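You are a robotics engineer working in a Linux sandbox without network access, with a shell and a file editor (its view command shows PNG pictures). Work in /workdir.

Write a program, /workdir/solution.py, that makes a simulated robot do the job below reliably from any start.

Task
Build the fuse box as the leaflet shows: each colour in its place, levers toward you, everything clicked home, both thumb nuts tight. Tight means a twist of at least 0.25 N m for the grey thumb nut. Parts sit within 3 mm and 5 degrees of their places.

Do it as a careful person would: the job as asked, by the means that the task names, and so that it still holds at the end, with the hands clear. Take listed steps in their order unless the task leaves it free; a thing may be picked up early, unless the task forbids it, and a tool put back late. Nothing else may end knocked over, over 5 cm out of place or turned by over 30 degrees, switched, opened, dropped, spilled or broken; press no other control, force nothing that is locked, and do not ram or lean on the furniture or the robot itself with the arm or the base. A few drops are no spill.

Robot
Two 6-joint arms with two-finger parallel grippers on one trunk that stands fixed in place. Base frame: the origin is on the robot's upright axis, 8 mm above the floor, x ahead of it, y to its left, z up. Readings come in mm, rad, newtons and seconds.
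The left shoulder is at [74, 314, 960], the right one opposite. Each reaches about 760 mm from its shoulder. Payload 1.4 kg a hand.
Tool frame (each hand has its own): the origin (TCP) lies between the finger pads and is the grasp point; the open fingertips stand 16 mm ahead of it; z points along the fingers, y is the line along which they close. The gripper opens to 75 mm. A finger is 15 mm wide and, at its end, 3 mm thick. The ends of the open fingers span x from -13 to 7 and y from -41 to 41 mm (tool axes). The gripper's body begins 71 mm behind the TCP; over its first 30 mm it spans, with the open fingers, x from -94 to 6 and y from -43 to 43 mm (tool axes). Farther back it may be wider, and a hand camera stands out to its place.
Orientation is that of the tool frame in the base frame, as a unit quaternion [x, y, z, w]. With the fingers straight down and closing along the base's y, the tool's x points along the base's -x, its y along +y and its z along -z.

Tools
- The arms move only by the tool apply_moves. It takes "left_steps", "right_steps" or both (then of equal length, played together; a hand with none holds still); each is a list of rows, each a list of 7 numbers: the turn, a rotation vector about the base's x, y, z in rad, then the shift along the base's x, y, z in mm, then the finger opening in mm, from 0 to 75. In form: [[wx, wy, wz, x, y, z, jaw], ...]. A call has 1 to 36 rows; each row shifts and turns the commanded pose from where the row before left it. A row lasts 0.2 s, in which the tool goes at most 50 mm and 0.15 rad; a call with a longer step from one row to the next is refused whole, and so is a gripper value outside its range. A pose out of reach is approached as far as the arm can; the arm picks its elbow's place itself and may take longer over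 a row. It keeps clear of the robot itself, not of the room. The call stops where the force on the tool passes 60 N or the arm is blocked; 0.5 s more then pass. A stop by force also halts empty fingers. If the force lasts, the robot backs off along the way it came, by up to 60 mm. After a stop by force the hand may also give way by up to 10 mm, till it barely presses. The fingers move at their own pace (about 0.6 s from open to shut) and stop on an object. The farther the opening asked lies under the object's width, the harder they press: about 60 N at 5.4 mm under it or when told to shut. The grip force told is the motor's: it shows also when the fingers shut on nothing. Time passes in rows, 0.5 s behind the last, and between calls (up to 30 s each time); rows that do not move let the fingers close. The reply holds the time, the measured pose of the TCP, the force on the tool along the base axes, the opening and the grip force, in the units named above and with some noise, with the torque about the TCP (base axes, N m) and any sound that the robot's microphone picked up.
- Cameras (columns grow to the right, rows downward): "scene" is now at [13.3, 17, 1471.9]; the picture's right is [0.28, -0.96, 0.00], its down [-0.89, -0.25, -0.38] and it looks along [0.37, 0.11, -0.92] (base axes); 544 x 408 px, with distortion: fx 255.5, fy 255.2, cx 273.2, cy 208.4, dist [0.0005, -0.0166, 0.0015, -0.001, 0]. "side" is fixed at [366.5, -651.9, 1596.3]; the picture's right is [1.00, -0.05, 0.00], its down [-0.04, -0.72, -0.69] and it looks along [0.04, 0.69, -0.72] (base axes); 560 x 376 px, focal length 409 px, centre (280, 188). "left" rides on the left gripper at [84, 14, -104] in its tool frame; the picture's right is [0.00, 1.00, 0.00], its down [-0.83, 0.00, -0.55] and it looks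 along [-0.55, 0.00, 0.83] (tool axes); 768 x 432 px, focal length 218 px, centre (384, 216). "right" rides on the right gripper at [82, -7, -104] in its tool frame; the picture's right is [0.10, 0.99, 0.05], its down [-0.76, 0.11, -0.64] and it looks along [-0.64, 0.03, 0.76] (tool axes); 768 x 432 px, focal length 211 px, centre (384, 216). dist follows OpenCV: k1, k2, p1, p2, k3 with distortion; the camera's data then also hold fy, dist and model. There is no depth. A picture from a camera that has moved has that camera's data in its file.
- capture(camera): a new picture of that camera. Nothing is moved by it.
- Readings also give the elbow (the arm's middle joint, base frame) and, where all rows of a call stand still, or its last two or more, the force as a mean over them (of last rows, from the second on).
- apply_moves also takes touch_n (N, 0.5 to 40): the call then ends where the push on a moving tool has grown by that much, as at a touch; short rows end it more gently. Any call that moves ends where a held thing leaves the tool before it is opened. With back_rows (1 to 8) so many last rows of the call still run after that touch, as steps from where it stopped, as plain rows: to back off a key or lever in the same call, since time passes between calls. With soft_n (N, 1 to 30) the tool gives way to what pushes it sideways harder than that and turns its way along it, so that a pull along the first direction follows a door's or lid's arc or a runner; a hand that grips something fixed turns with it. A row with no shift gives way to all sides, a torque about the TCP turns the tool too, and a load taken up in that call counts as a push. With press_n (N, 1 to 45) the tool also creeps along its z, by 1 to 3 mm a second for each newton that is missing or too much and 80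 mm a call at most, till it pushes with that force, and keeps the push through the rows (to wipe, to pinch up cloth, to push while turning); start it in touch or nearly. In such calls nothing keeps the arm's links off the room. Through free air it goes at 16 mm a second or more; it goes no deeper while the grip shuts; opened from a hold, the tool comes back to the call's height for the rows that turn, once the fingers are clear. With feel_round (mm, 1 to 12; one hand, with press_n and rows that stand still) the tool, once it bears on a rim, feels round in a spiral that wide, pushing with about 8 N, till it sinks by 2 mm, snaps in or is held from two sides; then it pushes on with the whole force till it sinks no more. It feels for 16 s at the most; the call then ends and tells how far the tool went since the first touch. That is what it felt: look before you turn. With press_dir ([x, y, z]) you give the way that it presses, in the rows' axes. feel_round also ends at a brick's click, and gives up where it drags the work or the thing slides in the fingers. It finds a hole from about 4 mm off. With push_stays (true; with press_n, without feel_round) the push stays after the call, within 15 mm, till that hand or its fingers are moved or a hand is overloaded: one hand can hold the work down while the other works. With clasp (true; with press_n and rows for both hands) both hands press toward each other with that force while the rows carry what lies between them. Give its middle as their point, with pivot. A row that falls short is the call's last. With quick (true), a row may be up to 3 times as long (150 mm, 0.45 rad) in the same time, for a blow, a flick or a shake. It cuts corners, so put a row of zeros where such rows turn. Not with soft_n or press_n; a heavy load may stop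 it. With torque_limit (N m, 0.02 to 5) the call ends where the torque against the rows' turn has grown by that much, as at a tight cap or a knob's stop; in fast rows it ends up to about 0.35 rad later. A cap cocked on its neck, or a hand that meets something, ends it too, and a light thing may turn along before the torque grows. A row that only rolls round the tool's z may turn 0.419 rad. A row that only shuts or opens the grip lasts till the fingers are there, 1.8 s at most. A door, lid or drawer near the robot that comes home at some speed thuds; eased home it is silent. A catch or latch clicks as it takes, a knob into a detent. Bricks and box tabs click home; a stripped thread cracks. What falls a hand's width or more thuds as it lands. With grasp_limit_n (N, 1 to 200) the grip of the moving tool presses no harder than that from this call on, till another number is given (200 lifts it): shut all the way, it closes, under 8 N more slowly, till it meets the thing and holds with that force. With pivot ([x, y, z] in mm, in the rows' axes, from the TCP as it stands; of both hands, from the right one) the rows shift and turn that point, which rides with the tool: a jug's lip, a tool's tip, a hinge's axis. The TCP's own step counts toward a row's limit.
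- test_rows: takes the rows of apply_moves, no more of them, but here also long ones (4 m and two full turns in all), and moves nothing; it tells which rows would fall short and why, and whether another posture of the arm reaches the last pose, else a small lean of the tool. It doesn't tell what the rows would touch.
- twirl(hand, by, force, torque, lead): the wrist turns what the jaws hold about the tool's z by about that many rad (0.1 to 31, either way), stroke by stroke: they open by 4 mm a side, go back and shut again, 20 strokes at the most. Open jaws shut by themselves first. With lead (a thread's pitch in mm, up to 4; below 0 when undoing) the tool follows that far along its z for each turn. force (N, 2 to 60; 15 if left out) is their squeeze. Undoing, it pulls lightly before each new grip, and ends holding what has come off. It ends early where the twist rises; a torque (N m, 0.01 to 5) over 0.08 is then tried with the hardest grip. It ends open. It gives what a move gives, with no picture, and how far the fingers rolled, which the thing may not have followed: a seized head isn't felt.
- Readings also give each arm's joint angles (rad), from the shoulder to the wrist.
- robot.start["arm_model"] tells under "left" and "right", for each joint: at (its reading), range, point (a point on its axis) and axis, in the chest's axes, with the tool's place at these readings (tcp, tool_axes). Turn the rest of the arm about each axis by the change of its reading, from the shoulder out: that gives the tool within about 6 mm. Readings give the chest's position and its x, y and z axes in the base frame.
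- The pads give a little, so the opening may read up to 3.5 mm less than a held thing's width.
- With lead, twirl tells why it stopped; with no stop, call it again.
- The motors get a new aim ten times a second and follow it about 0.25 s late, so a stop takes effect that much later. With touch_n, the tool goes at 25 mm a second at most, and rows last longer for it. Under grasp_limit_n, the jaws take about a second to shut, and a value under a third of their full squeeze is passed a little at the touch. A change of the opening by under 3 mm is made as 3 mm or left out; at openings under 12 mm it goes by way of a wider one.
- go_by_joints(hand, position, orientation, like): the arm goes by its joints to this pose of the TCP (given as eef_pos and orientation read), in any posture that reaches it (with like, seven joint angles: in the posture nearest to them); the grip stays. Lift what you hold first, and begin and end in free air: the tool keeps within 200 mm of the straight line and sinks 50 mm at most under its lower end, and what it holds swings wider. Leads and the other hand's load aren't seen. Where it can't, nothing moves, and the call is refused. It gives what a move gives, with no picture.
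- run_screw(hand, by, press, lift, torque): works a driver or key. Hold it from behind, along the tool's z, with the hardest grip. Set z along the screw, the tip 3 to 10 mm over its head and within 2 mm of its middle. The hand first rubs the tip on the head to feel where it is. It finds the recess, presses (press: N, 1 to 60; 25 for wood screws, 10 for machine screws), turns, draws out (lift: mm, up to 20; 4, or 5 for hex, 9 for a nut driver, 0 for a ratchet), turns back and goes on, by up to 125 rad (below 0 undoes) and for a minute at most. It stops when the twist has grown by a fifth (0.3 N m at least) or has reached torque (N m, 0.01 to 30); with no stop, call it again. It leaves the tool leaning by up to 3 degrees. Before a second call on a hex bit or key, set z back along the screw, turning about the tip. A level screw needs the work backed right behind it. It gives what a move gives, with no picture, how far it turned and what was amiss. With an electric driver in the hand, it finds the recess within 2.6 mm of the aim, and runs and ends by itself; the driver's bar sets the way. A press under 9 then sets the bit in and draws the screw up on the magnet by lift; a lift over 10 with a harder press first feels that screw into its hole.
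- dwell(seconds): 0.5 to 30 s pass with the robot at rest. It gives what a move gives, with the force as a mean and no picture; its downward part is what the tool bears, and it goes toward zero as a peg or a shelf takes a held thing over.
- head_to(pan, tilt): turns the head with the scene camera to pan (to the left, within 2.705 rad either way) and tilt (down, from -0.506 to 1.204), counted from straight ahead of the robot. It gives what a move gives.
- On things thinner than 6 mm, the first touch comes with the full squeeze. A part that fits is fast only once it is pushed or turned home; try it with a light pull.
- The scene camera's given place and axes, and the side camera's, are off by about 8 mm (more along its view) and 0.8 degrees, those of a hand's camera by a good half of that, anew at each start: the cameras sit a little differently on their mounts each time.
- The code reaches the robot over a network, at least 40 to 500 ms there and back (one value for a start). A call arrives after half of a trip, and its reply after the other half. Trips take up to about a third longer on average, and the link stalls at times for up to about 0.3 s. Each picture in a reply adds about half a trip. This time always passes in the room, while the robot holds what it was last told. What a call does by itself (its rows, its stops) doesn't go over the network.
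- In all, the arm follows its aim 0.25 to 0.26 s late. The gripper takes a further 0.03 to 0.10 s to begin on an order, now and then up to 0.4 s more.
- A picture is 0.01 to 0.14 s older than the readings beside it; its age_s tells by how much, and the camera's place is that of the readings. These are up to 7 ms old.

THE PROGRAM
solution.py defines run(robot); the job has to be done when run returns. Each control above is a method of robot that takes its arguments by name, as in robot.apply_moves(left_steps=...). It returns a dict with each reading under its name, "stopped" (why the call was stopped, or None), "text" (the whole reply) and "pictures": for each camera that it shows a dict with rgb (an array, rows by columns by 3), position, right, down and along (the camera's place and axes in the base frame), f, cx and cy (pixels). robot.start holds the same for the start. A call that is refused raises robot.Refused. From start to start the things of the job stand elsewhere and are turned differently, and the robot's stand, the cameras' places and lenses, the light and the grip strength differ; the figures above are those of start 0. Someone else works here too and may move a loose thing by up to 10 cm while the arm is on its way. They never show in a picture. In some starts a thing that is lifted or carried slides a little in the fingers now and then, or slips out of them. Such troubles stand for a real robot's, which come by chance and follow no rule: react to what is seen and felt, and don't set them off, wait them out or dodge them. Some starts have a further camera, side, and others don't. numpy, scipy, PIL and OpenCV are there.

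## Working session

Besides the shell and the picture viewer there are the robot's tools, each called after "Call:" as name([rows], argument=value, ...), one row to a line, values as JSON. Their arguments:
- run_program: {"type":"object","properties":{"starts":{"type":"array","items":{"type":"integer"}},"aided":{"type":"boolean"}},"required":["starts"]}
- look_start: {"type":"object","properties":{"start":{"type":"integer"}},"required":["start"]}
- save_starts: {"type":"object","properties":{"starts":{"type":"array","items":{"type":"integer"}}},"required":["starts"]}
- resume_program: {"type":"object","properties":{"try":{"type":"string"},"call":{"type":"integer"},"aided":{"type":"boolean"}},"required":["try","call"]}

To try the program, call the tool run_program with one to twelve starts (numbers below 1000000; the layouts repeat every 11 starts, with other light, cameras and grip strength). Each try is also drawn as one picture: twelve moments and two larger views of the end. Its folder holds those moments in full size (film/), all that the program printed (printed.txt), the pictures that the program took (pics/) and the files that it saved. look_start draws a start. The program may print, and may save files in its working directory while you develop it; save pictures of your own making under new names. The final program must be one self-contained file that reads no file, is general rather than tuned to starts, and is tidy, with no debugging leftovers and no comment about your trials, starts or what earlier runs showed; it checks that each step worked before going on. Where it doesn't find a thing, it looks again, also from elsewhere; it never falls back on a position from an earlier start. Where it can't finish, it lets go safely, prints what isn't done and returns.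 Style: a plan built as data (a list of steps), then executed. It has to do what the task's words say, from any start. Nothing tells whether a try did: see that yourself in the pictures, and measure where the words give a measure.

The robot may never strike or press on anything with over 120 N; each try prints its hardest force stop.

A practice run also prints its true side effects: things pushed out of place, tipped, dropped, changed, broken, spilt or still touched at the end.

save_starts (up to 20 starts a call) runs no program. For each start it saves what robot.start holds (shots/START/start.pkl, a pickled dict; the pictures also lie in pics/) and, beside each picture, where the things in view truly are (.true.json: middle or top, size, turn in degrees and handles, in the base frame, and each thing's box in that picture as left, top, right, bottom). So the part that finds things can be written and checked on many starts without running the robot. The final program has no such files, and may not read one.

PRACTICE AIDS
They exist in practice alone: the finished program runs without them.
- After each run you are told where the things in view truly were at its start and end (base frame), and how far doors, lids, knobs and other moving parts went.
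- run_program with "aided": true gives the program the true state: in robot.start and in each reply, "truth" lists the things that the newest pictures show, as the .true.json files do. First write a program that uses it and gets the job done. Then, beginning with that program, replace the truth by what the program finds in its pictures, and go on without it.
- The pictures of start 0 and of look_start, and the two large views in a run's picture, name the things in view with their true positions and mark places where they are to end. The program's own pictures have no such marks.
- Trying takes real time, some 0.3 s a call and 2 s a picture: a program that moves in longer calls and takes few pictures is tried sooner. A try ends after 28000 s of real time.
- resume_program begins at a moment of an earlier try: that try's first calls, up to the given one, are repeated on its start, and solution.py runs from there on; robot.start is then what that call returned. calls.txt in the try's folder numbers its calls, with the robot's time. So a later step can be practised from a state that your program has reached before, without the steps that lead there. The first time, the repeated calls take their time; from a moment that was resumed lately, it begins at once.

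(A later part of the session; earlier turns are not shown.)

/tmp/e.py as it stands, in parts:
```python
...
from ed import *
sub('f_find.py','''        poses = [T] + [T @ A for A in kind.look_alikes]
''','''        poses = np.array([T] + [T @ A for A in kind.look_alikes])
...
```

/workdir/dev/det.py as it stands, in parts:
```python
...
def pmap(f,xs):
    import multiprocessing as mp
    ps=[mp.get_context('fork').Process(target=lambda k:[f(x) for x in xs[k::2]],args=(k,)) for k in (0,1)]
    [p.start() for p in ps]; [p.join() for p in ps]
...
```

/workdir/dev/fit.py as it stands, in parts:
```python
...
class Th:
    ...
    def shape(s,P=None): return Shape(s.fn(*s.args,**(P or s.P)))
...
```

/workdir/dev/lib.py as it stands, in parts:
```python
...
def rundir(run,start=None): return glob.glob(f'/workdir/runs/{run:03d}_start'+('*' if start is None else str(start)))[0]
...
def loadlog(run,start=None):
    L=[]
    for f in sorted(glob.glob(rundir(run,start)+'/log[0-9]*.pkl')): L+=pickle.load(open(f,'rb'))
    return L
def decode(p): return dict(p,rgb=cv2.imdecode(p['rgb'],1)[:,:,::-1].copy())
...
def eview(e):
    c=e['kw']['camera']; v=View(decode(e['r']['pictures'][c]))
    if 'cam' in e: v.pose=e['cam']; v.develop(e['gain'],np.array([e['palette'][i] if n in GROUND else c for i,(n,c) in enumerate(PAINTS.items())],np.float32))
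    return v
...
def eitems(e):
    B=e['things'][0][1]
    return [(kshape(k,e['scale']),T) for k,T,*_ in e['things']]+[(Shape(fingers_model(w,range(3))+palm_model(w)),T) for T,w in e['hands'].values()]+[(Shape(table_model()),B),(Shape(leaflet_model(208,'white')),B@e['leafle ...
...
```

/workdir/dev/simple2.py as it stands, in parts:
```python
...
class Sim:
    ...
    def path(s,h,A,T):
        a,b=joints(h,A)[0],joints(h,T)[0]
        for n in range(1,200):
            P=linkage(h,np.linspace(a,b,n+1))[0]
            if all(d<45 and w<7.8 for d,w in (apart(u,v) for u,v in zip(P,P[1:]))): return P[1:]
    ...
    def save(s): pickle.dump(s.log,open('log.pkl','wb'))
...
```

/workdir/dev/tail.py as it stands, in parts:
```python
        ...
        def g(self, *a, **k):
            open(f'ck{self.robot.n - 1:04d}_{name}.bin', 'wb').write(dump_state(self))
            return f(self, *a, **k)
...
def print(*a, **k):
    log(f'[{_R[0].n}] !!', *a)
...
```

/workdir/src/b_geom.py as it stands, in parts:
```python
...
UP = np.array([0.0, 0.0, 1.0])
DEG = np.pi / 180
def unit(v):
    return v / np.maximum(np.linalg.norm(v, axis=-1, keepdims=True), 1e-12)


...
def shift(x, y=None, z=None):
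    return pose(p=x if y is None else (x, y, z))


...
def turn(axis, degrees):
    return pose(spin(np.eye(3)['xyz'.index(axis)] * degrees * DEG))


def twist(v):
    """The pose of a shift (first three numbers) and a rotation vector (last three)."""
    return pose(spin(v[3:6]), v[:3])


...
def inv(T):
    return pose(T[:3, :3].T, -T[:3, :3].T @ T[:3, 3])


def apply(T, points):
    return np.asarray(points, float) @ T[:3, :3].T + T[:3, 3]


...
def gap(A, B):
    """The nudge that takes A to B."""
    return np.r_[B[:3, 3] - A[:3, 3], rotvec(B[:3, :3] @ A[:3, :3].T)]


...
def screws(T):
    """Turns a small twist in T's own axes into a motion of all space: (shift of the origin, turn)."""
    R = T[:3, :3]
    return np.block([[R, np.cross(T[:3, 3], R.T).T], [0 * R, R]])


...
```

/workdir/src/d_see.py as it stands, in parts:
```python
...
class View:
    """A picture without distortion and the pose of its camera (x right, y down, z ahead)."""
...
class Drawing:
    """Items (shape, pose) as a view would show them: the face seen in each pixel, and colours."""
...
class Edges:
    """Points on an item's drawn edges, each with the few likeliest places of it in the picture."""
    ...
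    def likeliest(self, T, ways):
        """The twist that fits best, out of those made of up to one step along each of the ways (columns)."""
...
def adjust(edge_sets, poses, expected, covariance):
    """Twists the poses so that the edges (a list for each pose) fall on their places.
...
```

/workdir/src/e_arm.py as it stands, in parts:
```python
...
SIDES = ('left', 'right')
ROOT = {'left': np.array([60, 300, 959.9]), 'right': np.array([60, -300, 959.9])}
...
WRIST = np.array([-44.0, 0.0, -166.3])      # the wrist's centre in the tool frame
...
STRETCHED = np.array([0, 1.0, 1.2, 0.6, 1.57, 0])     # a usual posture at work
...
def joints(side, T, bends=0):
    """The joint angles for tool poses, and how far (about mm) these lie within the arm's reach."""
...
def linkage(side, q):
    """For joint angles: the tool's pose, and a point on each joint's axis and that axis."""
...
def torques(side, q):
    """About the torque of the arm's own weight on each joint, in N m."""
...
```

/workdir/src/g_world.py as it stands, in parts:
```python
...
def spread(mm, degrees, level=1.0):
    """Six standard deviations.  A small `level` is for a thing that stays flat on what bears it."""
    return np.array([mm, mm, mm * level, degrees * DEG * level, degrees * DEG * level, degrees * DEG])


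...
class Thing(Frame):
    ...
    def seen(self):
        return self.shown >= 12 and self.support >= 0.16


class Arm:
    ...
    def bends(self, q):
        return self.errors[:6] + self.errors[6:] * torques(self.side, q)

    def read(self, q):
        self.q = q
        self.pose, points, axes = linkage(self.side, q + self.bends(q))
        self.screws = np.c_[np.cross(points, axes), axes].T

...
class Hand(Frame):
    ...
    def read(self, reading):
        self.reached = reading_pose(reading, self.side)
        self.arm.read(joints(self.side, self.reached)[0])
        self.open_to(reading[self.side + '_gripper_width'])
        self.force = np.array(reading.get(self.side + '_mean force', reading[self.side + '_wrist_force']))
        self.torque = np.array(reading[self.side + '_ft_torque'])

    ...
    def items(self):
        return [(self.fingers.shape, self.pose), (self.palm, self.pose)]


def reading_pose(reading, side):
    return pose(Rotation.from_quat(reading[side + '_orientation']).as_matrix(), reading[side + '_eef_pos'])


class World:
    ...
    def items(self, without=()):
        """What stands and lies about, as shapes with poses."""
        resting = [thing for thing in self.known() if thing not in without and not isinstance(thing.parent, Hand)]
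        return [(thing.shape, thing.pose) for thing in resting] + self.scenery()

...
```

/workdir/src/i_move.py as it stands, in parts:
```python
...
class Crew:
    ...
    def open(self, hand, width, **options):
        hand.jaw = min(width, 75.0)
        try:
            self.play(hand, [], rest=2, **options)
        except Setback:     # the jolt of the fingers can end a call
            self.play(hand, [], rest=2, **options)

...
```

```bash
cd /workdir; sed -i "s/sub('f_find.py'/sub('f_find'/" /tmp/e.py; python3 /tmp/e.py; ./q "
L=loadlog(26,36); D={e['n']:e for e in L}; show(L,[1454,1473],win=None,s=1,cols=2)
for n in caps(L,1440,1510):
    e=D[n]; B=inv(e['things'][0][1]); print(n,e['kw']['camera'][0],[(k,(B@T)[:3,3].round(1).tolist(),m,round(u,2)) for k,T,m,u,h in e['things'] if k in('nut',) and (B@T)[1,3]>100], 'board',e['things'][0][2],round(e['things'][0][3],2),(B@e['hands']['left'][0])[:3,3].round(1))
"| sed 's/np.float64//g'
```

```text
1454 l [('nut', [-245.5, 205.5, -2.6], 56, (0.4))] board 284 0.01 [-240.4  175.1   37.9]
1463 l [('nut', [-245.7, 205.6, -2.2], 56, (0.42))] board 257 0.01 [-246.7  174.8   26.7]
1473 l [('nut', [-245.2, 205.8, -2.6], 50, (0.5))] board 242 0.18 [-245.5  174.4   13.2]
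1478 l [] board 107 0.54 [-220.5  137.2  166.7]
1480 l [] board 354 0.32 [-181.7  156.2  153.1]
1482 l [] board 170 0.56 [-297.6  159.5  151.3]
1484 l [] board 184 0.39 [-218.3   64.8  155.2]
1486 l [('nut', [-248.1, 206.1, -2.6], 60, (0.4))] board 228 0.02 [-244.6  177.2   38.5]
1495 l [('nut', [-248.5, 206.5, -2.4], 59, (0.36))] board 218 0.01 [-249.1  181.5   34.9]
1505 l [('nut', [-248.5, 206.3, -2.3], 51, (0.49))] board 211 0.12 [-249.2  181.3   15.7]
1510 l [] board 112 0.61 [-225.2  136.   165. ]
```

View /workdir/v/a.png

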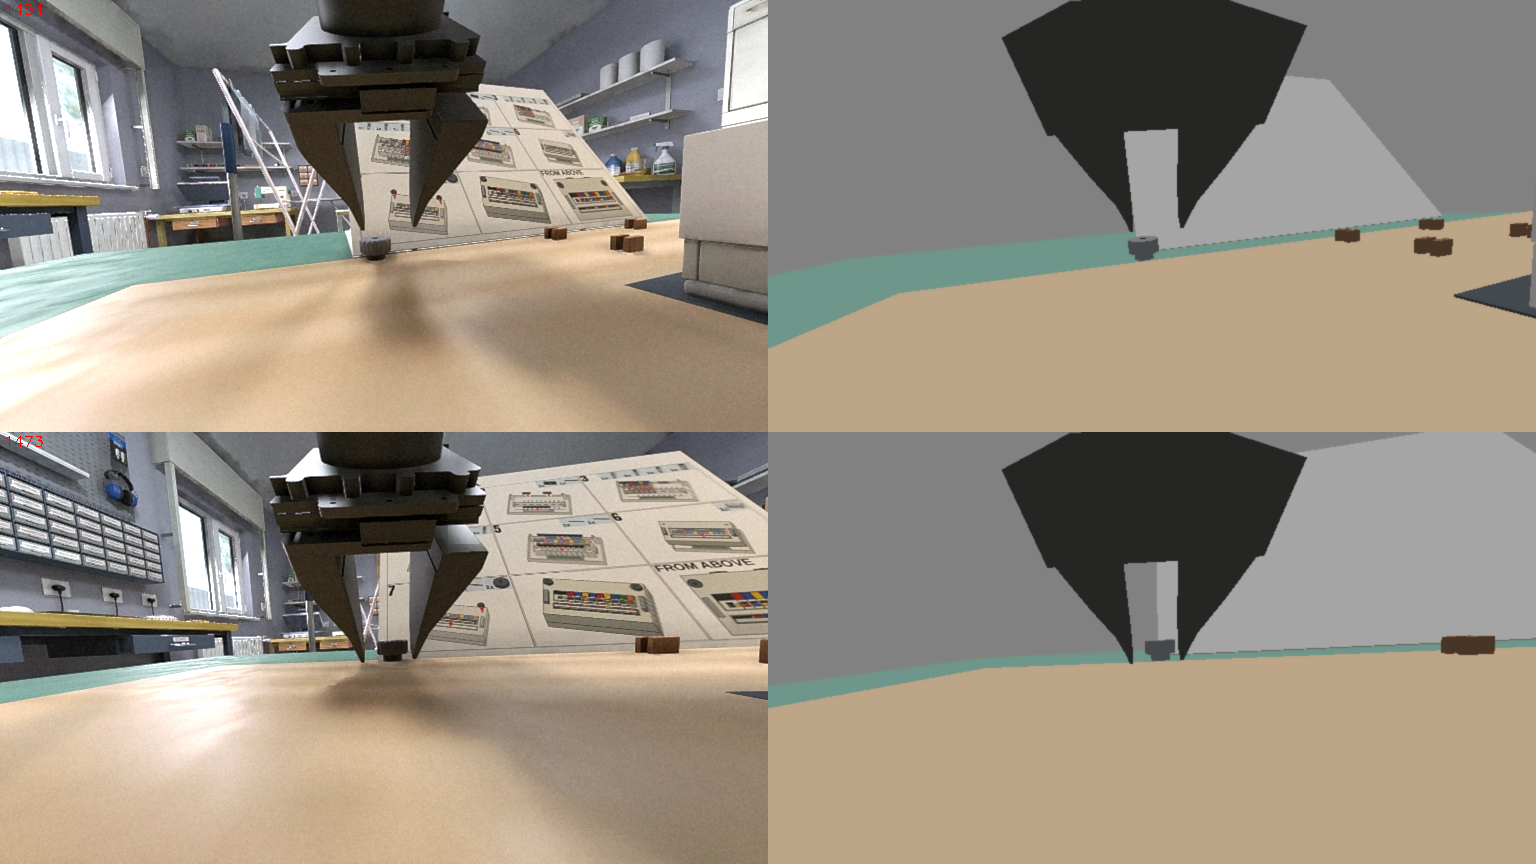

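```bash
cd /workdir; cat > /tmp/t.py <<'EOF'
import collections
rows=[]
for run,st in [(26,s) for s in (34,35,36,38,39,42,52)]+[(25,s) for s in (33,37,41,43)]:
    L=loadlog(run,st); last=None
    for e in L:
        if 'left_eef_pos' in e['r']: last=e['r']
        if 'things' in e and e['n']>41:
            s=e['kw']['camera']; q,m=joints(s,reading_pose(last,s)); 
            rows.append((st,e['n'],*np.degrees(q),e['things'][0][2],e['things'][0][3],e['things'][1][2],e['things'][1][3]))
R=np.array(rows); np.save('/tmp/R.npy',R)
for a,b in [(30,38),(38,40),(40,43),(43,47),(47,55),(55,70),(70,90),(90,180)]:
    m=(R[:,4]>=a)&(R[:,4]<b)&(R[:,8]>60); print('elbow',a,b,m.sum(),np.percentile(R[m,9],[5,25,50]).round(2) if m.any() else '')
for a,b in [(-90,-20),(-20,0),(0,15),(15,30),(30,50),(50,70),(70,90)]:
    m=(R[:,5]>=a)&(R[:,5]<b)&(R[:,8]>60); print('q4',a,b,m.sum(),np.percentile(R[m,9],[5,25,50]).round(2) if m.any() else '')
m=(R[:,8]>100)&(R[:,9]<.12)
print(m.sum()); 
for r in R[m][:45]: print(r[:8].round().astype(int).tolist(),r[8:].round(2).tolist())
EOF
./q "exec(open('/tmp/t.py').read())"; cat dev/far.py | head -30
```

```text
elbow 30 38 5 [0.16 0.21 0.58]
elbow 38 40 18 [0.01 0.08 0.31]
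elbow 40 43 33 [0.01 0.09 0.44]
elbow 43 47 105 [0.06 0.42 0.5 ]
elbow 47 55 326 [0.19 0.46 0.53]
elbow 55 70 808 [0.37 0.42 0.52]
elbow 70 90 1186 [0.37 0.43 0.53]
elbow 90 180 1514 [0.39 0.5  0.56]
q4 -90 -20 127 [0.39 0.53 0.58]
q4 -20 0 348 [0.37 0.52 0.58]
q4 0 15 477 [0.06 0.48 0.55]
q4 15 30 461 [0.34 0.48 0.56]
q4 30 50 1146 [0.37 0.44 0.53]
q4 50 70 1244 [0.37 0.43 0.52]
q4 70 90 192 [0.4  0.45 0.56]
54
[34, 991, 54, 54, 105, -31, 90, -89] [164.0, 0.0, 0.0, 0.0]
[34, 994, 54, 62, 63, 37, 90, -102] [305.0, 0.09, 0.0, 0.0]
[34, 996, 54, 63, 64, 35, 90, -102] [317.0, 0.08, 0.0, 0.0]
[34, 1001, 57, 56, 77, 29, 91, -99] [304.0, 0.0, 0.0, 0.0]
[34, 1006, 67, 43, 90, 6, 117, -81] [214.0, 0.0, 0.0, 0.0]
[36, 174, -3, 66, 51, 10, 107, 84] [129.0, 0.0, 41.0, 0.07]
[36, 189, -63, 58, 74, -4, 118, 22] [276.0, 0.04, 37.0, 0.01]
[36, 274, -31, 58, 41, 55, 130, 60] [225.0, 0.01, 341.0, 0.49]
[36, 288, -30, 64, 44, 47, 131, 60] [248.0, 0.03, 598.0, 0.31]
[36, 295, -30, 63, 46, 46, 130, 61] [249.0, 0.03, 649.0, 0.28]
[36, 304, -30, 64, 47, 44, 131, 60] [203.0, 0.11, 603.0, 0.3]
[36, 316, -30, 63, 43, 49, 131, 61] [318.0, 0.07, 626.0, 0.36]
[36, 951, -21, 70, 46, 14, 91, 0] [313.0, 0.02, 288.0, 0.16]
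[36, 960, -22, 74, 39, 18, 80, -11] [370.0, 0.01, 148.0, 0.3]
[36, 975, -17, 73, 43, 10, 91, -1] [250.0, 0.01, 0.0, 0.0]
[36, 984, -20, 75, 39, 14, 75, -15] [264.0, 0.07, 0.0, 0.0]
[36, 999, -20, 72, 44, 10, 93, 1] [258.0, 0.04, 118.0, 0.26]
[36, 1001, -20, 73, 44, 9, 93, 2] [245.0, 0.04, 131.0, 0.24]
[36, 1005, -20, 75, 44, 8, 94, 2] [184.0, 0.06, 44.0, 0.25]
[36, 1040, -20, 68, 55, 14, 89, -107] [329.0, 0.08, 424.0, 0.12]
[36, 1042, -20, 71, 52, 15, 89, -107] [292.0, 0.09, 326.0, 0.03]
[36, 1047, -5, 69, 53, 16, 98, -95] [131.0, 0.09, 0.0, 0.0]
[36, 1060, -16, 63, 54, 58, 90, 83] [254.0, 0.02, 0.0, 0.0]
[36, 1063, -15, 66, 49, 59, 89, 83] [239.0, 0.0, 0.0, 0.0]
[36, 1066, -15, 67, 49, 58, 89, 83] [251.0, 0.0, 0.0, 0.0]
[36, 1074, -15, 67, 48, 59, 89, 83] [244.0, 0.0, 0.0, 0.0]
[36, 1454, -16, 73, 42, 11, 94, 2] [284.0, 0.01, 15.0, 0.01]
[36, 1463, -19, 75, 39, 13, 77, -14] [257.0, 0.01, 0.0, 0.0]
[36, 1486, -18, 73, 43, 10, 84, -6] [228.0, 0.02, 0.0, 0.0]
[36, 1495, -18, 75, 39, 12, 81, -9] [218.0, 0.01, 0.0, 0.0]
[36, 1505, -18, 77, 39, 10, 81, -10] [211.0, 0.12, 0.0, 0.0]
[36, 1585, 0, 57, 66, 50, 85, 93] [166.0, 0.08, 0.0, 0.0]
[36, 1591, 1, 61, 63, 50, 86, 89] [149.0, 0.05, 0.0, 0.0]
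[42, 842, 57, 48, 115, -31, 102, -93] [115.0, 0.01, 0.0, 0.0]
[41, 537, 27, 35, 144, 20, 129, -67] [211.0, 0.03, 1220.0, 0.06]
[43, 645, -34, 55, 40, 64, 112, 49] [296.0, 0.02, 418.0, 0.03]
[43, 661, 57, 42, 112, 5, 147, -72] [358.0, 0.06, 457.0, 0.03]
[43, 662, -34, 58, 49, 51, 112, 49] [260.0, 0.04, 395.0, 0.01]
[43, 663, 57, 42, 112, 5, 147, -72] [357.0, 0.06, 457.0, 0.02]
[43, 664, -34, 58, 49, 51, 112, 49] [260.0, 0.04, 397.0, 0.01]
[43, 680, 57, 43, 111, 6, 147, -71] [355.0, 0.06, 460.0, 0.02]
[43, 682, 57, 43, 111, 6, 147, -71] [358.0, 0.06, 455.0, 0.02]
[43, 700, 57, 43, 112, 5, 147, -72] [351.0, 0.06, 458.0, 0.02]
[43, 703, 57, 43, 112, 5, 147, -72] [353.0, 0.06, 458.0, 0.02]
[43, 717, 57, 42, 112, 5, 147, -72] [348.0, 0.06, 459.0, 0.02]
exec(open('/workdir/dev/lib.py').read())
class H:
    def __init__(s,side): s.side=side; s.arm=Arm(None,side)
    def reach(s,T): return joints(s.side,T,s.arm.bends(STRETCHED))
for st in map(int,sys.argv[1:]):
    C=pickle.load(open(f'/workdir/dev/c9_{st}.pkl','rb')); P=pickle.load(open(f'/workdir/dev/f9_{st}.pkl','rb')); B=C['board']; s=C['scale']
    for name in ('blue busbar','brown busbar'):
        K=[T for k,T in P if k==name]
        if not K: print(st,name,'missing'); continue
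        K=K[0]; T=B@K; n=unit(np.cross(UP,T[:3,0])); n*=np.sign(n[0])
        print(st,name,'kit',K[:3,3].round().tolist(),'yaw',round(np.degrees(np.arctan(K[1,0]/K[0,0]))),'teeth',(-K[:3,2]).round(1).tolist(),'line',[round((T[:3,3]-ROOT[h])@n) for h in SIDES],'foot',[round((ROOT[h]-T[:3,3])@np.cross(UP,n)) for h in SIDES])
        if abs(K[2,2])>.7: continue
        items=[(kshape(k,s),B@U) for k,U in P if k!=name and k not in ROW]+[(kshape('board',s),B),(kshape('base',s),C['base']),(Shape(table_model()),B),(Shape(leaflet_model(208,'white')),B@shift(-45,238,TABLE_Z))]
        rel=Relief(items,B); g=(apply(T,kshape(name,s).corners))[:,2].min(); g=B[2,3]+(TABLE_Z if K[1,3]>205 else BOARD_Z*s)
        a=np.cross(UP,n); out=[]
        for slant in (0,5,10,15):
          best=None
          for skew in sorted(range(-90,91,5),key=abs):
            poses=[];info=[]
            for sign in (-1,1):
              for pitch in range(-75,76,5):
                y=n*sign; z=-UP; R=np.c_[np.cross(y,z),y,z]; R=spin(n*pitch*DEG)@R; R=spin(-a*slant*DEG)@R; R=spin(UP*skew*DEG)@R
                for x in np.arange(-70,71,17.5):
                    tips=np.array([[u,v,TIP] for u in (-5.9,5.8) for v in (-13,13)])@R.T
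                    c=np.array([[-5.9,0,TIP],[5.8,0,TIP]])@R.T; c=c[c[:,2].argmin()]
                    p=T[:3,3]+x*a-c; p[2]=g+.7-tips[:,2].min(); poses.append(pose(R,p)); info.append((sign,pitch,x))
            poses=np.array(poses)
            for h in SIDES:
                q,m=H(h).reach(poses); ok=np.flatnonzero((m>10)&(np.sin(q[:,4])>.3))
                if len(ok):
```

```bash
cd /workdir; cat > dev/stray.py <<'EOF'
def refit(e,last):
    v=eview(e); s=e['kw']['camera']; items=eitems(e); B=items[0][1]
    # one shape of board + base + fitted
    sh,T=items[0]; T0=T.copy(); about=e['hands'][s][0]; q=joints(s,about)[0]; _,P,A=linkage(s,q); S=np.c_[np.cross(P,A),A].T
    def ways(T): return screws(inv(T))@S*np.array([1.2,.8,1.5,2.5,1.5,1.5])*DEG
    def its(T): D=T@inv(T0); n=len(e['things']); return [(a,D@U) if i<n or i>=n+2 else (a,U) for i,(a,U) in enumerate(items)]
    for size,reach in ((1,28),(.3,10),(.1,5)):
        E=Edges(Drawing(v,its(T)),0,reach); T=T@twist(E.likeliest(T,np.c_[ways(T),screws(inv(T)@shift(about[:3,3]))[:,:3]*8]*size))
    for reach in (6,4,3,3):
        E=Edges(Drawing(v,its(T)),0,reach); Aa=screws(inv(T)@about)*spread(4,1); x,I,u=adjust([[E]],[T],np.zeros(6),Aa@Aa.T); T=T@twist(x)
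    true=T0@inv(T)@about; out=unit((about[:3,3]-ROOT[s])*[1,1,0]); Rr=np.c_[out,np.cross(UP,out),UP]; g=gap(about,true)
    qr=joints(s,reading_pose(last,s))[0]
    return f"{e['n']} {s[0]} {e['things'][0][3]:.2f}->{u[0]:.2f} d{(g[:3]@Rr).round(1).tolist()} r{np.degrees(g[3:]@Rr).round(1).tolist()} q{np.degrees(qr).round().astype(int).tolist()} true-read {np.degrees(joints(s,true)[0]-qr).round(1).tolist()} F{np.round(last[s+'_wrist_force']).tolist()}"
def strays(run,st,ns):
    L=loadlog(run,st); last=None
    for e in L:
        if 'left_eef_pos' in e['r']: last=e['r']
        if e['n'] in ns and 'things' in e: print(refit(e,last))
EOF
./q "exec(open('dev/stray.py').read()); strays(26,36,[174,189,274,288,951,975,999,1040,1060,1066,1454,1478,1480,1486,1585]); strays(26,34,[991,994,1001,1006])"
```

```text
174 l 0.00->0.48 d[-8.2, 0.3, 6.6] r[-0.4, 1.6, -0.8] q[-3, 66, 51, 10, 107, 84] true-read [3.3, -0.8, 0.9, 7.6, 1.7, 2.5] F[3.0, -0.0, -0.0]
189 l 0.04->0.51 d[-3.6, 3.6, -3.6] r[-0.6, 1.0, -1.2] q[-63, 58, 74, -4, 118, 22] true-read [3.7, 1.8, -1.3, 7.1, 2.4, 3.0] F[-0.0, 2.0, 4.0]
274 l 0.01->0.29 d[-7.3, -6.3, 4.7] r[-0.6, 1.2, -0.4] q[-31, 58, 41, 55, 130, 60] true-read [2.5, 0.2, 0.9, 6.2, 0.9, 1.3] F[5.0, -3.0, -2.0]
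288 l 0.03->0.23 d[-7.5, -7.0, -2.1] r[-0.0, -0.3, -0.7] q[-30, 64, 44, 47, 131, 60] true-read [2.4, -1.8, 6.5, 1.3, 0.4, 1.8] F[-2.0, 2.0, -0.0]
951 l 0.02->0.46 d[-10.7, -6.9, -1.2] r[-0.2, 0.3, -0.5] q[-21, 70, 46, 14, 91, 0] true-read [2.8, -2.6, 7.4, 1.7, 0.9, 1.6] F[6.0, -2.0, -1.0]
975 l 0.01->0.38 d[-11.7, -6.5, -0.9] r[-0.4, 0.2, -0.5] q[-17, 73, 43, 10, 91, -1] true-read [2.9, -3.2, 8.6, 1.0, 0.8, 1.6] F[2.0, 0.0, -0.0]
999 l 0.04->0.43 d[-10.7, -7.4, -0.9] r[-0.3, 0.1, -0.5] q[-20, 72, 44, 10, 93, 1] true-read [2.9, -2.8, 7.8, 1.4, 0.9, 1.6] F[-1.0, 0.0, 1.0]
1040 l 0.08->0.61 d[-6.7, -6.0, 0.7] r[-0.1, -0.0, -0.2] q[-20, 68, 55, 14, 89, -107] true-read [2.8, -1.3, 4.4, 3.0, 0.6, 1.4] F[-2.0, 1.0, 0.0]
1060 l 0.02->0.32 d[-6.0, -2.8, 1.3] r[0.1, 0.0, 0.0] q[-16, 63, 54, 58, 90, 83] true-read [3.0, -1.1, 3.5, 3.7, 0.7, 1.3] F[5.0, -1.0, 0.0]
1066 l 0.00->0.32 d[-4.4, -4.1, 1.5] r[0.0, 0.9, -0.0] q[-15, 67, 49, 58, 89, 83] true-read [2.8, 0.5, 0.4, 6.1, 0.8, 1.3] F[-0.0, -0.0, 1.0]
1454 l 0.01->0.43 d[-11.9, -8.5, -0.7] r[-0.3, 0.2, -0.6] q[-16, 73, 42, 11, 94, 2] true-read [2.7, -3.5, 9.0, 1.0, 0.8, 1.6] F[-8.0, 2.0, 1.0]
1478 l 0.54->0.62 d[-1.5, -1.1, 1.1] r[0.5, -0.4, 0.2] q[-29, 48, 83, -17, 66, 89] true-read [3.2, 0.5, 0.9, 4.2, 0.0, 2.3] F[2.0, -2.0, -2.0]
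1480 l 0.32->0.35 d[-0.6, 0.3, 1.3] r[0.2, -0.4, -0.2] q[-23, 48, 82, -18, 71, -88] true-read [3.3, 0.3, 1.0, 3.8, 1.0, 2.2] F[0.0, 0.0, 2.0]
1486 l 0.02->0.23 d[-8.8, -4.7, -0.9] r[-0.4, 0.3, 0.6] q[-18, 73, 43, 10, 84, -6] true-read [2.9, -2.1, 6.1, 2.5, 0.2, 0.7] F[-6.0, 2.0, 1.0]
1585 l 0.08->0.59 d[-2.5, -2.1, 2.5] r[-0.2, -0.4, 0.0] q[0, 57, 66, 50, 85, 93] true-read [3.2, -0.5, 2.3, 4.1, 0.9, 1.6] F[1.0, 0.0, 0.0]
991 l 0.00->0.70 d[-4.9, 4.3, -10.5] r[-0.1, 1.7, 1.1] q[54, 54, 105, -31, 90, -89] true-read [-0.5, 0.4, 1.2, -0.4, 0.9, -0.1] F[2.0, 2.0, -3.0]
994 l 0.09->0.68 d[-0.1, -4.2, -3.9] r[0.2, 0.7, 0.0] q[54, 62, 63, 37, 90, -102] true-read [-1.3, 0.6, 0.0, -0.7, 1.1, -0.0] F[-1.0, 0.0, 1.0]
1001 l 0.00->0.71 d[-3.3, -3.6, -6.4] r[-0.1, 0.8, -0.2] q[57, 56, 77, 29, 91, -99] true-read [-1.2, 0.3, 1.5, -1.7, 1.3, 0.2] F[2.0, 2.0, -1.0]
1006 l 0.00->0.69 d[1.0, -4.2, 0.2] r[-0.2, 0.6, -0.1] q[67, 43, 90, 6, 117, -81] true-read [-1.3, -0.2, 0.6, -0.6, 1.3, -0.0] F[1.0, -0.0, 1.0]
```

```bash
cd /workdir; cat > dev/gauge.py <<'EOF'
def gauge(parts,tr):
    P=[];Q=[]
    for k,c in parts:
        if TN.get(k,'xx')=='xx': continue
        qs=[np.array(q['centre']) for q in tr if q['name'].startswith(TN[k])]
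        if qs and min(np.linalg.norm(q-c) for q in qs)<60: P.append(c); Q.append(min(qs,key=lambda q:np.linalg.norm(q-c)))
    P,Q=np.array(P),np.array(Q); keep=np.ones(len(P),bool)
    for it in range(4):
        R=Rotation.align_vectors(P[keep]-P[keep].mean(0),Q[keep]-Q[keep].mean(0))[0]; res=np.linalg.norm(R.apply(Q-Q[keep].mean(0))+P[keep].mean(0)-P,axis=1); keep=res<max(2*np.median(res),3)
    sc=np.sqrt(((P[keep]-P[keep].mean(0))**2).sum()/((Q[keep]-Q[keep].mean(0))**2).sum())
    return f"d{(P[keep].mean(0)-Q[keep].mean(0)).round().tolist()} r{np.degrees(R.as_rotvec()).round(1).tolist()} s{sc:.3f} res{np.median(res):.1f}"
def errs(W): return ' '.join(str(np.degrees(h.arm.bends(STRETCHED)).round(1).tolist()) for h in W.hands.values())
def truth0(L):
    truth=[]
    for e in L[:42]:
        for t in e['r'].get('truth',[]):
            if not any(t['name']==u['name'] and np.linalg.norm(np.subtract(t['centre'],u['centre']))<10 for u in truth): truth.append(t)
    return truth
RUNS=[(26,s) for s in (34,35,36,38,39,42,52)]+[(25,s) for s in (33,37,41,43)]
EOF
./q "
exec(open('dev/gauge.py').read())
for run,st in RUNS:
    F=ck(run,st,41); L=pickle.load(open(sorted(glob.glob(rundir(run,st)+'/log[0-9]*.pkl'))[0],'rb')); tr=truth0(L)
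    n=int(os.path.basename(sorted(glob.glob(rundir(run,st)+'/ck*'))[-1])[2:6])
    print(st,gauge([(p.kind,p.centre) for p in F.world.parts if p.rel is not None],tr),errs(F.world)); print('      end',errs(ck(run,st,n).world))
" | sed 's/, /,/g'
```

```text
34 d[7.0,-15.0,-4.0] r[-0.3,-0.2,-1.6] s0.991 res2.7 [-1.2,-0.5,0.6,-0.9,1.7,0.5] [-1.4,-0.1,1.0,1.5,0.2,-3.1]
      end [-0.9,-0.4,1.2,-1.7,1.4,0.4] [-1.1,0.3,0.6,1.4,0.3,-3.2]
35 d[-13.0,2.0,-1.0] r[0.1,0.3,0.5] s1.001 res0.7 [0.5,0.2,0.9,2.1,-0.0,-3.7] [1.3,-0.3,1.6,0.1,2.8,1.1]
      end [0.6,0.3,0.4,2.6,-0.0,-3.5] [1.4,-0.0,0.6,1.0,2.9,1.0]
36 d[-4.0,21.0,-1.0] r[-0.0,0.0,2.5] s1.002 res1.4 [3.0,1.0,0.3,4.2,0.9,1.9] [2.1,0.0,0.6,-3.1,-0.6,1.4]
      end [3.4,0.7,0.4,4.9,0.8,1.8] [2.6,0.0,0.1,-2.3,-0.4,1.5]
38 d[2.0,11.0,-1.0] r[-0.1,0.3,1.6] s1.000 res0.8 [1.5,0.4,-0.3,2.1,0.4,1.3] [1.4,-0.2,0.6,-3.4,-0.2,-2.6]
      end [1.9,0.3,0.5,1.4,0.4,1.3] [1.9,-0.1,0.9,-4.0,-0.1,-2.4]
39 d[-12.0,7.0,6.0] r[0.1,0.0,1.1] s1.000 res0.9 [1.1,-0.9,0.7,3.2,0.7,-0.7] [1.6,0.5,-1.7,3.1,2.2,-4.9]
      end [0.4,0.1,0.4,2.7,0.5,-0.8] [0.9,-0.1,0.4,1.6,2.2,-5.0]
42 d[-3.0,-1.0,-3.0] r[-0.4,0.1,0.2] s0.987 res3.2 [0.2,-0.1,0.6,0.9,-0.4,-1.1] [2.0,1.1,-0.4,-0.7,2.6,-6.0]
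      end [0.5,-0.0,0.5,0.9,-0.6,-1.1] [2.0,0.6,-0.5,-0.3,1.8,-6.1]
52 d[-3.0,0.0,-2.0] r[0.1,0.3,-0.0] s1.000 res1.4 [0.1,0.0,0.3,1.4,0.5,4.5] [1.0,0.4,-0.2,0.7,2.5,-1.2]
      end [0.7,0.4,0.4,1.0,0.5,4.7] [1.5,0.9,-0.9,0.8,2.5,-1.2]
33 d[16.0,5.0,-2.0] r[-0.2,0.2,1.3] s0.996 res1.6 [0.4,-0.1,-0.2,-2.7,-0.3,-1.3] [1.0,0.3,-1.5,-3.6,0.9,-3.3]
      end [0.4,0.0,0.7,-3.9,-0.4,-1.0] [1.1,0.2,-0.1,-5.1,0.8,-3.5]
37 d[-0.0,-11.0,-2.0] r[0.3,0.2,-1.3] s0.997 res1.0 [-1.5,-0.2,1.3,-2.4,-1.2,-4.1] [-0.5,0.2,1.0,1.5,2.0,0.1]
      end [-1.9,-0.2,0.4,-1.3,-1.4,-4.4] [-1.1,0.0,0.5,2.4,1.8,-0.1]
41 d[-8.0,2.0,-3.0] r[0.0,0.6,0.4] s0.997 res1.4 [0.6,-0.4,1.2,1.2,0.9,4.9] [1.3,0.8,-0.7,0.8,2.6,-1.3]
      end [0.7,0.2,0.9,1.0,0.6,5.0] [1.6,0.9,-0.6,0.4,2.6,-1.5]
43 d[-8.0,-5.0,-1.0] r[0.1,0.1,-0.6] s0.996 res1.2 [-0.0,-0.0,0.9,0.8,1.4,0.6] [-1.8,-0.3,1.8,1.1,-3.4,-1.8]
      end [0.4,-0.0,0.6,1.3,1.4,0.6] [-1.5,0.1,0.9,1.9,-3.2,-1.8]
```

```bash
cd /workdir; cat > dev/stray2.py <<'EOF'
exec(open('/workdir/dev/gauge.py').read())
def refit2(e):
    v=eview(e); s=e['kw']['camera']; items=eitems(e)
    sh,T=items[0]; T0=T.copy(); about=e['hands'][s][0]; q=joints(s,about)[0]; _,P,A=linkage(s,q); S=np.c_[np.cross(P,A),A].T
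    def ways(T): return screws(inv(T))@S*np.array([1.2,.8,1.5,2.5,1.5,1.5])*DEG
    def its(T): D=T@inv(T0); n=len(e['things']); return [(a,D@U) if (i<n and not e['things'][i][4]) or i>=n+2 else (a,U) for i,(a,U) in enumerate(items)]
    if e['things'][0][3]<.3:
      for size,reach in ((1,28),(.3,10),(.1,5)):
        E=Edges(Drawing(v,its(T)),0,reach); T=T@twist(E.likeliest(T,np.c_[ways(T),screws(inv(T)@shift(about[:3,3]))[:,:3]*8]*size))
    for reach in (5,3,3):
        E=Edges(Drawing(v,its(T)),0,reach); Aa=screws(inv(T)@about)*spread(4,1); x,I,u=adjust([[E]],[T],np.zeros(6),Aa@Aa.T); T=T@twist(x)
    return dict(n=e['n'],side=s,told=v.told,M=inv(v.pose)@T,I=I,u=u[0],u0=e['things'][0][3],B=T0,scale=e['scale'],pts=len(E.points))
def gather(rs):
    run,st=rs; L=loadlog(run,st); last=None; prev={}; seen={s:[] for s in SIDES}; out=[]
    mount={s:inv(reading_pose(L[0]['r'],s))@View(decode(L[0]['r']['pictures'][s])).told for s in SIDES}
    hist={s:[] for s in SIDES}
    for e in L:
        if 'left_eef_pos' in e['r']:
            last=e['r']
            for s in SIDES: hist[s].append(joints(s,reading_pose(last,s))[0])
        if 'things' not in e or e['n']<42 or e['things'][0][2]<150: continue
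        s=e['kw']['camera']; q=joints(s,reading_pose(last,s))[0]
        if abs(last[s+'_wrist_force'][2])>5 or any(abs(q-p).max()<7*DEG for p in seen[s]): continue
        try: r=refit2(e)
        except Exception as x: continue
        if r['u']<.28: continue
        seen[s].append(q); r.update(q=joints(s,r['told']@inv(mount[s]))[0],jr=last.get(s+'_joint angles'),F=last[s+'_wrist_force'],Tq=last[s+'_ft_torque'],hist=np.array(hist[s][-6:])); out.append(r)
    F=ck(run,st,41)
    pickle.dump(dict(obs=out,mount=mount,truth=truth0(L),parts=[(p.kind,apply(inv(F.world.board.pose),p.centre)) for p in F.world.parts if p.rel is not None],model=L[0]['r']['arm_model']),open(f'/workdir/dev/st_{st}.pkl','wb')); print(st,len(out),flush=True)
EOF
export OMP_NUM_THREADS=1; time ./q "exec(open('dev/stray2.py').read()); pmap(gather,RUNS)"; sed -n 1,70p src/b_geom.py
```

```text
35 77
34 105
38 79
42 103
36 134
33 96
39 92
41 29
52 68
37 56
43 32

# --------------------------------------------------------------------------------------------
# Poses and solids
# --------------------------------------------------------------------------------------------

UP = np.array([0.0, 0.0, 1.0])
DEG = np.pi / 180


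def unit(v):
    return v / np.maximum(np.linalg.norm(v, axis=-1, keepdims=True), 1e-12)


def pose(R=None, p=(0, 0, 0)):
    T = np.eye(4)
    T[:3, 3] = p
    if R is not None:
        T[:3, :3] = R
    return T


def shift(x, y=None, z=None):
    return pose(p=x if y is None else (x, y, z))


def spin(vector):
    return cv2.Rodrigues(np.asarray(vector, float))[0]


def turn(axis, degrees):
    return pose(spin(np.eye(3)['xyz'.index(axis)] * degrees * DEG))


def twist(v):
    """The pose of a shift (first three numbers) and a rotation vector (last three)."""
    return pose(spin(v[3:6]), v[:3])


def rotvec(R):
    return Rotation.from_matrix(R[:3, :3]).as_rotvec()


def inv(T):
    return pose(T[:3, :3].T, -T[:3, :3].T @ T[:3, 3])


def apply(T, points):
    return np.asarray(points, float) @ T[:3, :3].T + T[:3, 3]


def nudge(T, v):
    """T shifted and turned about its own origin, along the axes that it is given in."""
    return pose(spin(v[3:6]) @ T[:3, :3], T[:3, 3] + v[:3])


def gap(A, B):
    """The nudge that takes A to B."""
    return np.r_[B[:3, 3] - A[:3, 3], rotvec(B[:3, :3] @ A[:3, :3].T)]


def apart(A, B):
    """Distance in mm and angle in degrees between two poses."""
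    v = gap(A, B)
    return np.linalg.norm(v[:3]), np.linalg.norm(v[3:]) / DEG


def screws(T):
    """Turns a small twist in T's own axes into a motion of all space: (shift of the origin, turn)."""
    R = T[:3, :3]
    return np.block([[R, np.cross(T[:3, 3], R.T).T], [0 * R, R]])
real	0m57.518s
user	1m35.158s
sys	0m2.394s
```

```bash
cd /workdir; cat > dev/stray3.py <<'EOF'
exec(open('/workdir/dev/gauge.py').read())
def trueboard(D):
    B=D['obs'][0]['B']; P=[];Q=[]
    for k,c in D['parts']:
        qs=[np.array(q['centre']) for q in D['truth'] if q['name'].startswith(TN.get(k,'xx'))]; w=apply(B,c)
        if qs and min(np.linalg.norm(q-w) for q in qs)<60: P.append(c); Q.append(min(qs,key=lambda q:np.linalg.norm(q-w)))
    P,Q=np.array(P),np.array(Q); keep=np.ones(len(P),bool)
    for it in range(4):
        a=(P[keep]-P[keep].mean(0))[:,:2]@[1,1j]; b=(Q[keep]-Q[keep].mean(0))[:,:2]@[1,1j]; T=turn('z',np.degrees(np.angle((b*a.conj()).sum())))
        T[:3,3]=np.median(Q[keep]-apply(T,P[keep]),axis=0); res=np.linalg.norm(apply(T,P)-Q,axis=1); keep=res<max(2*np.median(res),3)
    return T
def basis(side,o,terms):
    """columns: joint changes (6 x k) with prior sd"""
    q=o['q']; I=np.eye(6); c=[]; tq=torques(side,q); mid=STRETCHED
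    for t in terms:
        if t=='off': c+=[I[i]*s for i,s in enumerate([2,1,1,2.5,2,2.5])]
        if t=='sag': c+=[I[i]*tq[i]*s for i,s in enumerate([0,.1,.1,.3,.3,0]) if s]
        if t=='gain': c+=[I[i]*(q-mid)[i]*1 for i in range(6)]
        if t=='quad': c+=[I[i]*(q-mid)[i]**2*1 for i in range(6)]
        if t=='sign': c+=[I[i]*np.tanh(tq[i]/.1)*.5 for i in (3,4,5)]
        if t=='dir':
            d=np.zeros(6)
            for a,b in zip(o['hist'],o['hist'][1:]): d=np.clip(d+(b-a)/DEG,-1,1)
            c+=[I[i]*d[i]*.5 for i in range(6)]
    return np.array(c).T*DEG
def fit(st,terms,extra=(),fixed=False,show=False):
    D=pickle.load(open(f'/workdir/dev/st_{st}.pkl','rb')); O=D['obs']; B0=trueboard(D)
    for o in O: o['b']=basis(o['side'],o,terms)
    k=O[0]['b'].shape[1]; n=k+18; x=np.zeros(6+2*n)
    rs=np.array([10,10,10,0,0,0])*('root' in extra)+np.array([0,0,0,1,1,0])*DEG*('tilt' in extra); bs=np.array([20,20,20,3*DEG,3*DEG,3*DEG])*(.03 if fixed else 1)
    def model(o,x):
        a=x[6+n*(o['side']=='right'):][:n]; q=o['q']+o['b']@a[:k]; T,P,A=linkage(o['side'],q); R=shift(ROOT[o['side']])
        links=np.array([unit((P[1]-P[0])),unit(P[2]-P[1]),unit(P[3]-P[2]),unit(P[4]-P[3]),A[1],A[4]])*4*('link' in extra)
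        T=R@twist(a[k+6:k+12]*rs)@inv(R)@shift(a[k+12:]@links)@T; C=T@D['mount'][o['side']]@twist(a[k:k+6]*spread(3.5,.5)); B=B0@twist(x[:6]*bs)
        J=np.zeros((6,len(x))); W=screws(inv(B)); J[:,:6]=np.diag(bs); j=6+n*(o['side']=='right')
        J[:,j:j+n]=-W@np.c_[np.c_[np.cross(P,A),A].T@o['b'],screws(C)*spread(3.5,.5),screws(R)*rs,np.r_[links.T,np.zeros((3,6))]]
        r=gap(np.eye(4),inv(B)@C@o['M']); N=W@screws(T@shift(WRIST))*spread(.6,.2); Ai=W@screws(T)*spread(6,1.5)
        S=np.linalg.inv(o['I']*.5+np.linalg.inv(Ai@Ai.T))+N@N.T
        return r,J,np.linalg.inv(np.linalg.cholesky(S)),T,B
    for it in range(8):
        H=np.eye(len(x)); g=-x.copy(); chi=[]
        for o in O:
            r,J,Wt,T,B=model(o,x); r=Wt@r; J=Wt@J; w=1/(1+(r@r)/(25 if it>2 else 1e4)); H+=w*J.T@J; g+=w*J.T@r; chi.append(r@r); o['chi']=r@r
        x+=np.linalg.solve(H,g)
    return np.array(chi),x,n,k,bs,rs,O
EOF
cat > /tmp/t.py <<'EOF'
exec(open('dev/stray3.py').read())
def one(c):
    terms,extra,fixed=c
    print('%-32s'%(' '.join(terms+extra)+' FIX'*fixed),' '.join('%4.1f/%-4.0f'%(np.median(c),np.percentile(c,90)) for c in (fit(st,['off','sag']+terms,extra,fixed)[0] for st in (34,35,36,38,39,42,52,33))),flush=True)
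pmap(one,[([],[],0),([],[],1),(['gain'],[],1),(['gain','quad'],[],1),(['sign'],[],1),(['dir'],[],1),([],['root'],1),([],['root','tilt'],1),([],['link'],1),(['gain'],['root','tilt'],1),(['gain','dir','sign'],['root','tilt','link'],1)])
EOF
time ./q "exec(open('/tmp/t.py').read())"
```

```text
                                  2.0/5     1.7/5     1.8/7     1.5/4     2.4/5     2.0/5     1.6/4     2.3/6   
 FIX                              4.2/14    3.6/11    7.8/41    5.0/21    4.4/11    2.3/7     3.0/10    3.7/17  
gain FIX                          3.5/12    3.7/11    7.3/22    3.7/12    4.4/9     2.4/6     3.0/9     3.5/15  
gain quad FIX                     3.5/10    3.6/11    7.0/23    3.5/11    4.2/9     2.2/5     2.7/9     3.4/15  
sign FIX                          4.0/14    3.4/11    7.6/41    4.6/20    3.9/11    2.3/6     2.7/10    3.5/17  
dir FIX                           4.1/14    3.6/10    7.5/28    4.5/19    4.1/11    2.5/6     3.0/11    3.7/17  
root FIX                          2.3/6     2.2/6     1.8/6     1.9/5     2.1/5     1.7/5     2.0/5     2.2/6   
root tilt FIX                     2.0/5     1.4/5     1.5/6     1.4/5     1.4/4     1.8/5     1.3/3     2.0/6   
link FIX                          3.0/9     3.2/12    7.1/33    3.8/20    4.0/13    1.8/6     2.4/10    2.7/13  
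gain root tilt FIX                1.6/4     1.3/4     1.4/6     1.3/4     1.2/3     1.5/4     0.9/3     1.5/5   
gain dir sign root tilt link FIX  1.3/4     0.9/3     1.4/5     1.0/4     1.0/3     1.2/3     0.7/2     1.3/4   
real	0m15.806s
user	0m28.588s
sys	0m0.069s
```

```bash
cd /workdir; cat > /tmp/t.py <<'EOF'
exec(open('dev/stray3.py').read())
for st in (36,34,42):
    chi,x,n,k,bs,rs,O=fit(st,['off','sag']); D=pickle.load(open(f'dev/st_{st}.pkl','rb')); B=trueboard(D)@twist(x[:6]*bs)
    print(st,'batch board',fmt(B),'worst',[(o['n'],round(o['chi'])) for o in sorted(O,key=lambda o:-o['chi'])[:8]])
    for i,s in enumerate(SIDES):
        a=x[6+n*i:][:n]; print('  ',s[0],np.degrees(basis(s,dict(q=STRETCHED),['off','sag'])@a[:k]).round(1),(a[6:10]*[.1,.1,.3,.3]).round(2),(a[k:k+3]*3.5).round(1),(a[k+3:k+6]*.5).round(1))
    cks=sorted(int(os.path.basename(f)[2:6]) for f in glob.glob(rundir(26,st)+'/ck*'))
    for c in (41,cks[len(cks)//2],cks[-1]):
        W=ck(26,st,c).world; print(c,'board',fmt(W.board.pose),round(W.scale,4))
        for h in W.hands.values(): print('  ',h.side[0],np.degrees(h.arm.bends(STRETCHED)).round(1),np.degrees(h.arm.errors[7:11]).round(2),fmt(inv(h.mount)@h.camera.rel))
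EOF
./q "exec(open('/tmp/t.py').read())"
```

```text
36 batch board [503.2, -75.0, 738.7] [-0.9, 0.7, -96.9] worst [(960, 260), (951, 166), (274, 150), (1040, 126), (1060, 43), (1036, 40), (145, 25), (1585, 16)]
   l [3.4 1.6 0.1 4.9 1.  0.9] [0.03 0.14 0.27 0.89] [-2.6 -5.9 -4.9] [-0.1 -0.4 -0.1]
   r [ 2.6  1.  -0.3 -2.1 -0.6  1.4] [0.07 0.02 0.31 0.69] [ 2.7 -2.4 -3.2] [0.6 0.1 0. ]
41 board [506.0, -78.3, 743.8] [-0.0, -0.0, -97.2] 0.9716
   l [3.  1.  0.3 4.2 0.9 1.9] [ 0.01  0.14  0.33 -0.28] [-5.0, -5.2, -4.9] [-0.2, 0.5, -0.7]
   r [ 2.1  0.   0.6 -3.1 -0.6  1.4] [ 0.02 -0.08  0.28 -0.07] [2.7, -1.3, -4.2] [0.3, 0.0, -0.0]
798 board [505.4, -75.6, 747.0] [-0.0, -0.0, -97.0] 0.9716
   l [3.3 0.7 0.2 5.1 0.7 1.8] [ 0.08 -0.05  0.24 -0.2 ] [-4.5, -5.2, -5.2] [-0.1, 0.2, -0.6]
   r [ 2.6 -0.1  0.1 -2.3 -0.4  1.6] [0.09 0.04 0.24 0.17] [2.5, -1.3, -3.8] [0.5, 0.1, -0.1]
1659 board [505.4, -74.7, 746.3] [-0.0, -0.0, -96.9] 0.9716
   l [3.4 0.7 0.4 4.9 0.8 1.8] [0.06 0.03 0.08 0.01] [-4.5, -5.2, -5.2] [-0.1, 0.2, -0.6]
   r [ 2.6  0.   0.1 -2.3 -0.4  1.5] [0.08 0.04 0.27 0.11] [2.5, -1.4, -3.7] [0.5, 0.1, -0.1]
34 batch board [452.0, 219.5, 738.7] [-0.7, 0.8, -81.2] worst [(991, 11), (1008, 11), (1001, 10), (1110, 10), (1457, 8), (100, 8), (83, 7), (1315, 6)]
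   l [-0.9  0.4  1.  -1.6  1.5  0.2] [0.05 0.09 0.55 0.7 ] [ 2.2 -1.3  2.8] [ 0.2 -0.2 -0.3]
   r [-1.1  0.6  0.6  1.6 -0.1 -2.5] [0.04 0.09 0.39 0.46] [-0.5 -1.2  2.8] [-0.2  0.1 -0. ]
41 board [457.9, 216.9, 744.0] [0.0, 0.0, -81.5] 1.0234
   l [-1.2 -0.5  0.6 -0.9  1.7  0.5] [ 0.1   0.11  0.35 -0.05] [1.1, -1.5, 8.0] [0.2, 0.1, -0.5]
   r [-1.4 -0.1  1.   1.5  0.2 -3.1] [0.05 0.03 0.36 0.09] [-0.1, -0.6, 4.6] [-0.3, -0.1, 0.1]
767 board [455.5, 219.3, 742.4] [0.0, 0.0, -81.1] 1.0234
   l [-0.9 -0.3  1.2 -1.7  1.4  0.4] [0.07 0.16 0.63 0.34] [1.3, -1.6, 4.7] [0.2, 0.1, -0.4]
   r [-1.   0.3  0.7  1.2  0.3 -3.2] [0.01 0.14 0.48 0.16] [0.2, -0.3, 3.9] [-0.3, -0.2, 0.2]
1496 board [456.1, 219.8, 742.8] [0.0, 0.0, -81.1] 1.0234
   l [-0.9 -0.4  1.2 -1.7  1.4  0.4] [0.06 0.13 0.58 0.37] [1.4, -1.6, 4.5] [0.2, 0.1, -0.4]
   r [-1.1  0.3  0.6  1.4  0.3 -3.2] [0.   0.19 0.46 0.29] [0.1, -0.3, 3.6] [-0.3, -0.2, 0.2]
42 batch board [471.4, 217.5, 739.9] [-0.3, 0.5, -78.6] worst [(1321, 15), (639, 14), (831, 11), (795, 10), (1315, 9), (1128, 7), (793, 7), (923, 6)]
   l [ 0.5  0.5  0.4  0.8 -0.7 -1.6] [0.04 0.12 0.42 0.87] [  0.3   3.7 -11.1] [-0.3  0.3  0.2]
   r [ 1.9  0.9 -0.6 -0.3  1.5 -5.3] [0.02 0.09 0.24 0.36] [-2.9 -5.6 -0.4] [-0.1 -0.5 -0.5]
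41 board [474.9, 214.4, 740.2] [0.0, 0.0, -78.9] 0.9681
   l [ 0.2 -0.1  0.6  0.9 -0.4 -1.1] [0.07 0.25 0.5  0.93] [-2.1, 2.1, -6.2] [-0.4, 1.0, -0.1]
   r [ 2.   1.1 -0.4 -0.7  2.6 -6. ] [ 0.13 -0.1   0.29  0.22] [-2.0, -5.1, 1.5] [-0.2, -0.9, -0.0]
706 board [473.1, 217.1, 742.3] [0.0, 0.0, -78.6] 0.9681
   l [ 0.5  0.   0.6  0.9 -0.6 -1.2] [0.03 0.24 0.48 1.1 ] [-1.6, 3.0, -10.5] [-0.3, 0.9, -0.1]
   r [ 2.1  0.8 -0.5 -0.4  1.9 -6.2] [0.09 0.02 0.37 0.24] [-1.8, -4.8, 1.0] [-0.1, -1.0, -0.1]
1350 board [473.8, 217.9, 743.1] [0.0, 0.0, -78.6] 0.9681
   l [ 0.5 -0.   0.5  0.9 -0.6 -1.1] [0.04 0.2  0.45 0.98] [-1.7, 3.0, -10.4] [-0.3, 0.9, -0.1]
   r [ 2.   0.6 -0.5 -0.3  1.8 -6.1] [0.04 0.12 0.31 0.14] [-1.7, -4.9, 0.7] [-0.2, -1.0, -0.1]
```

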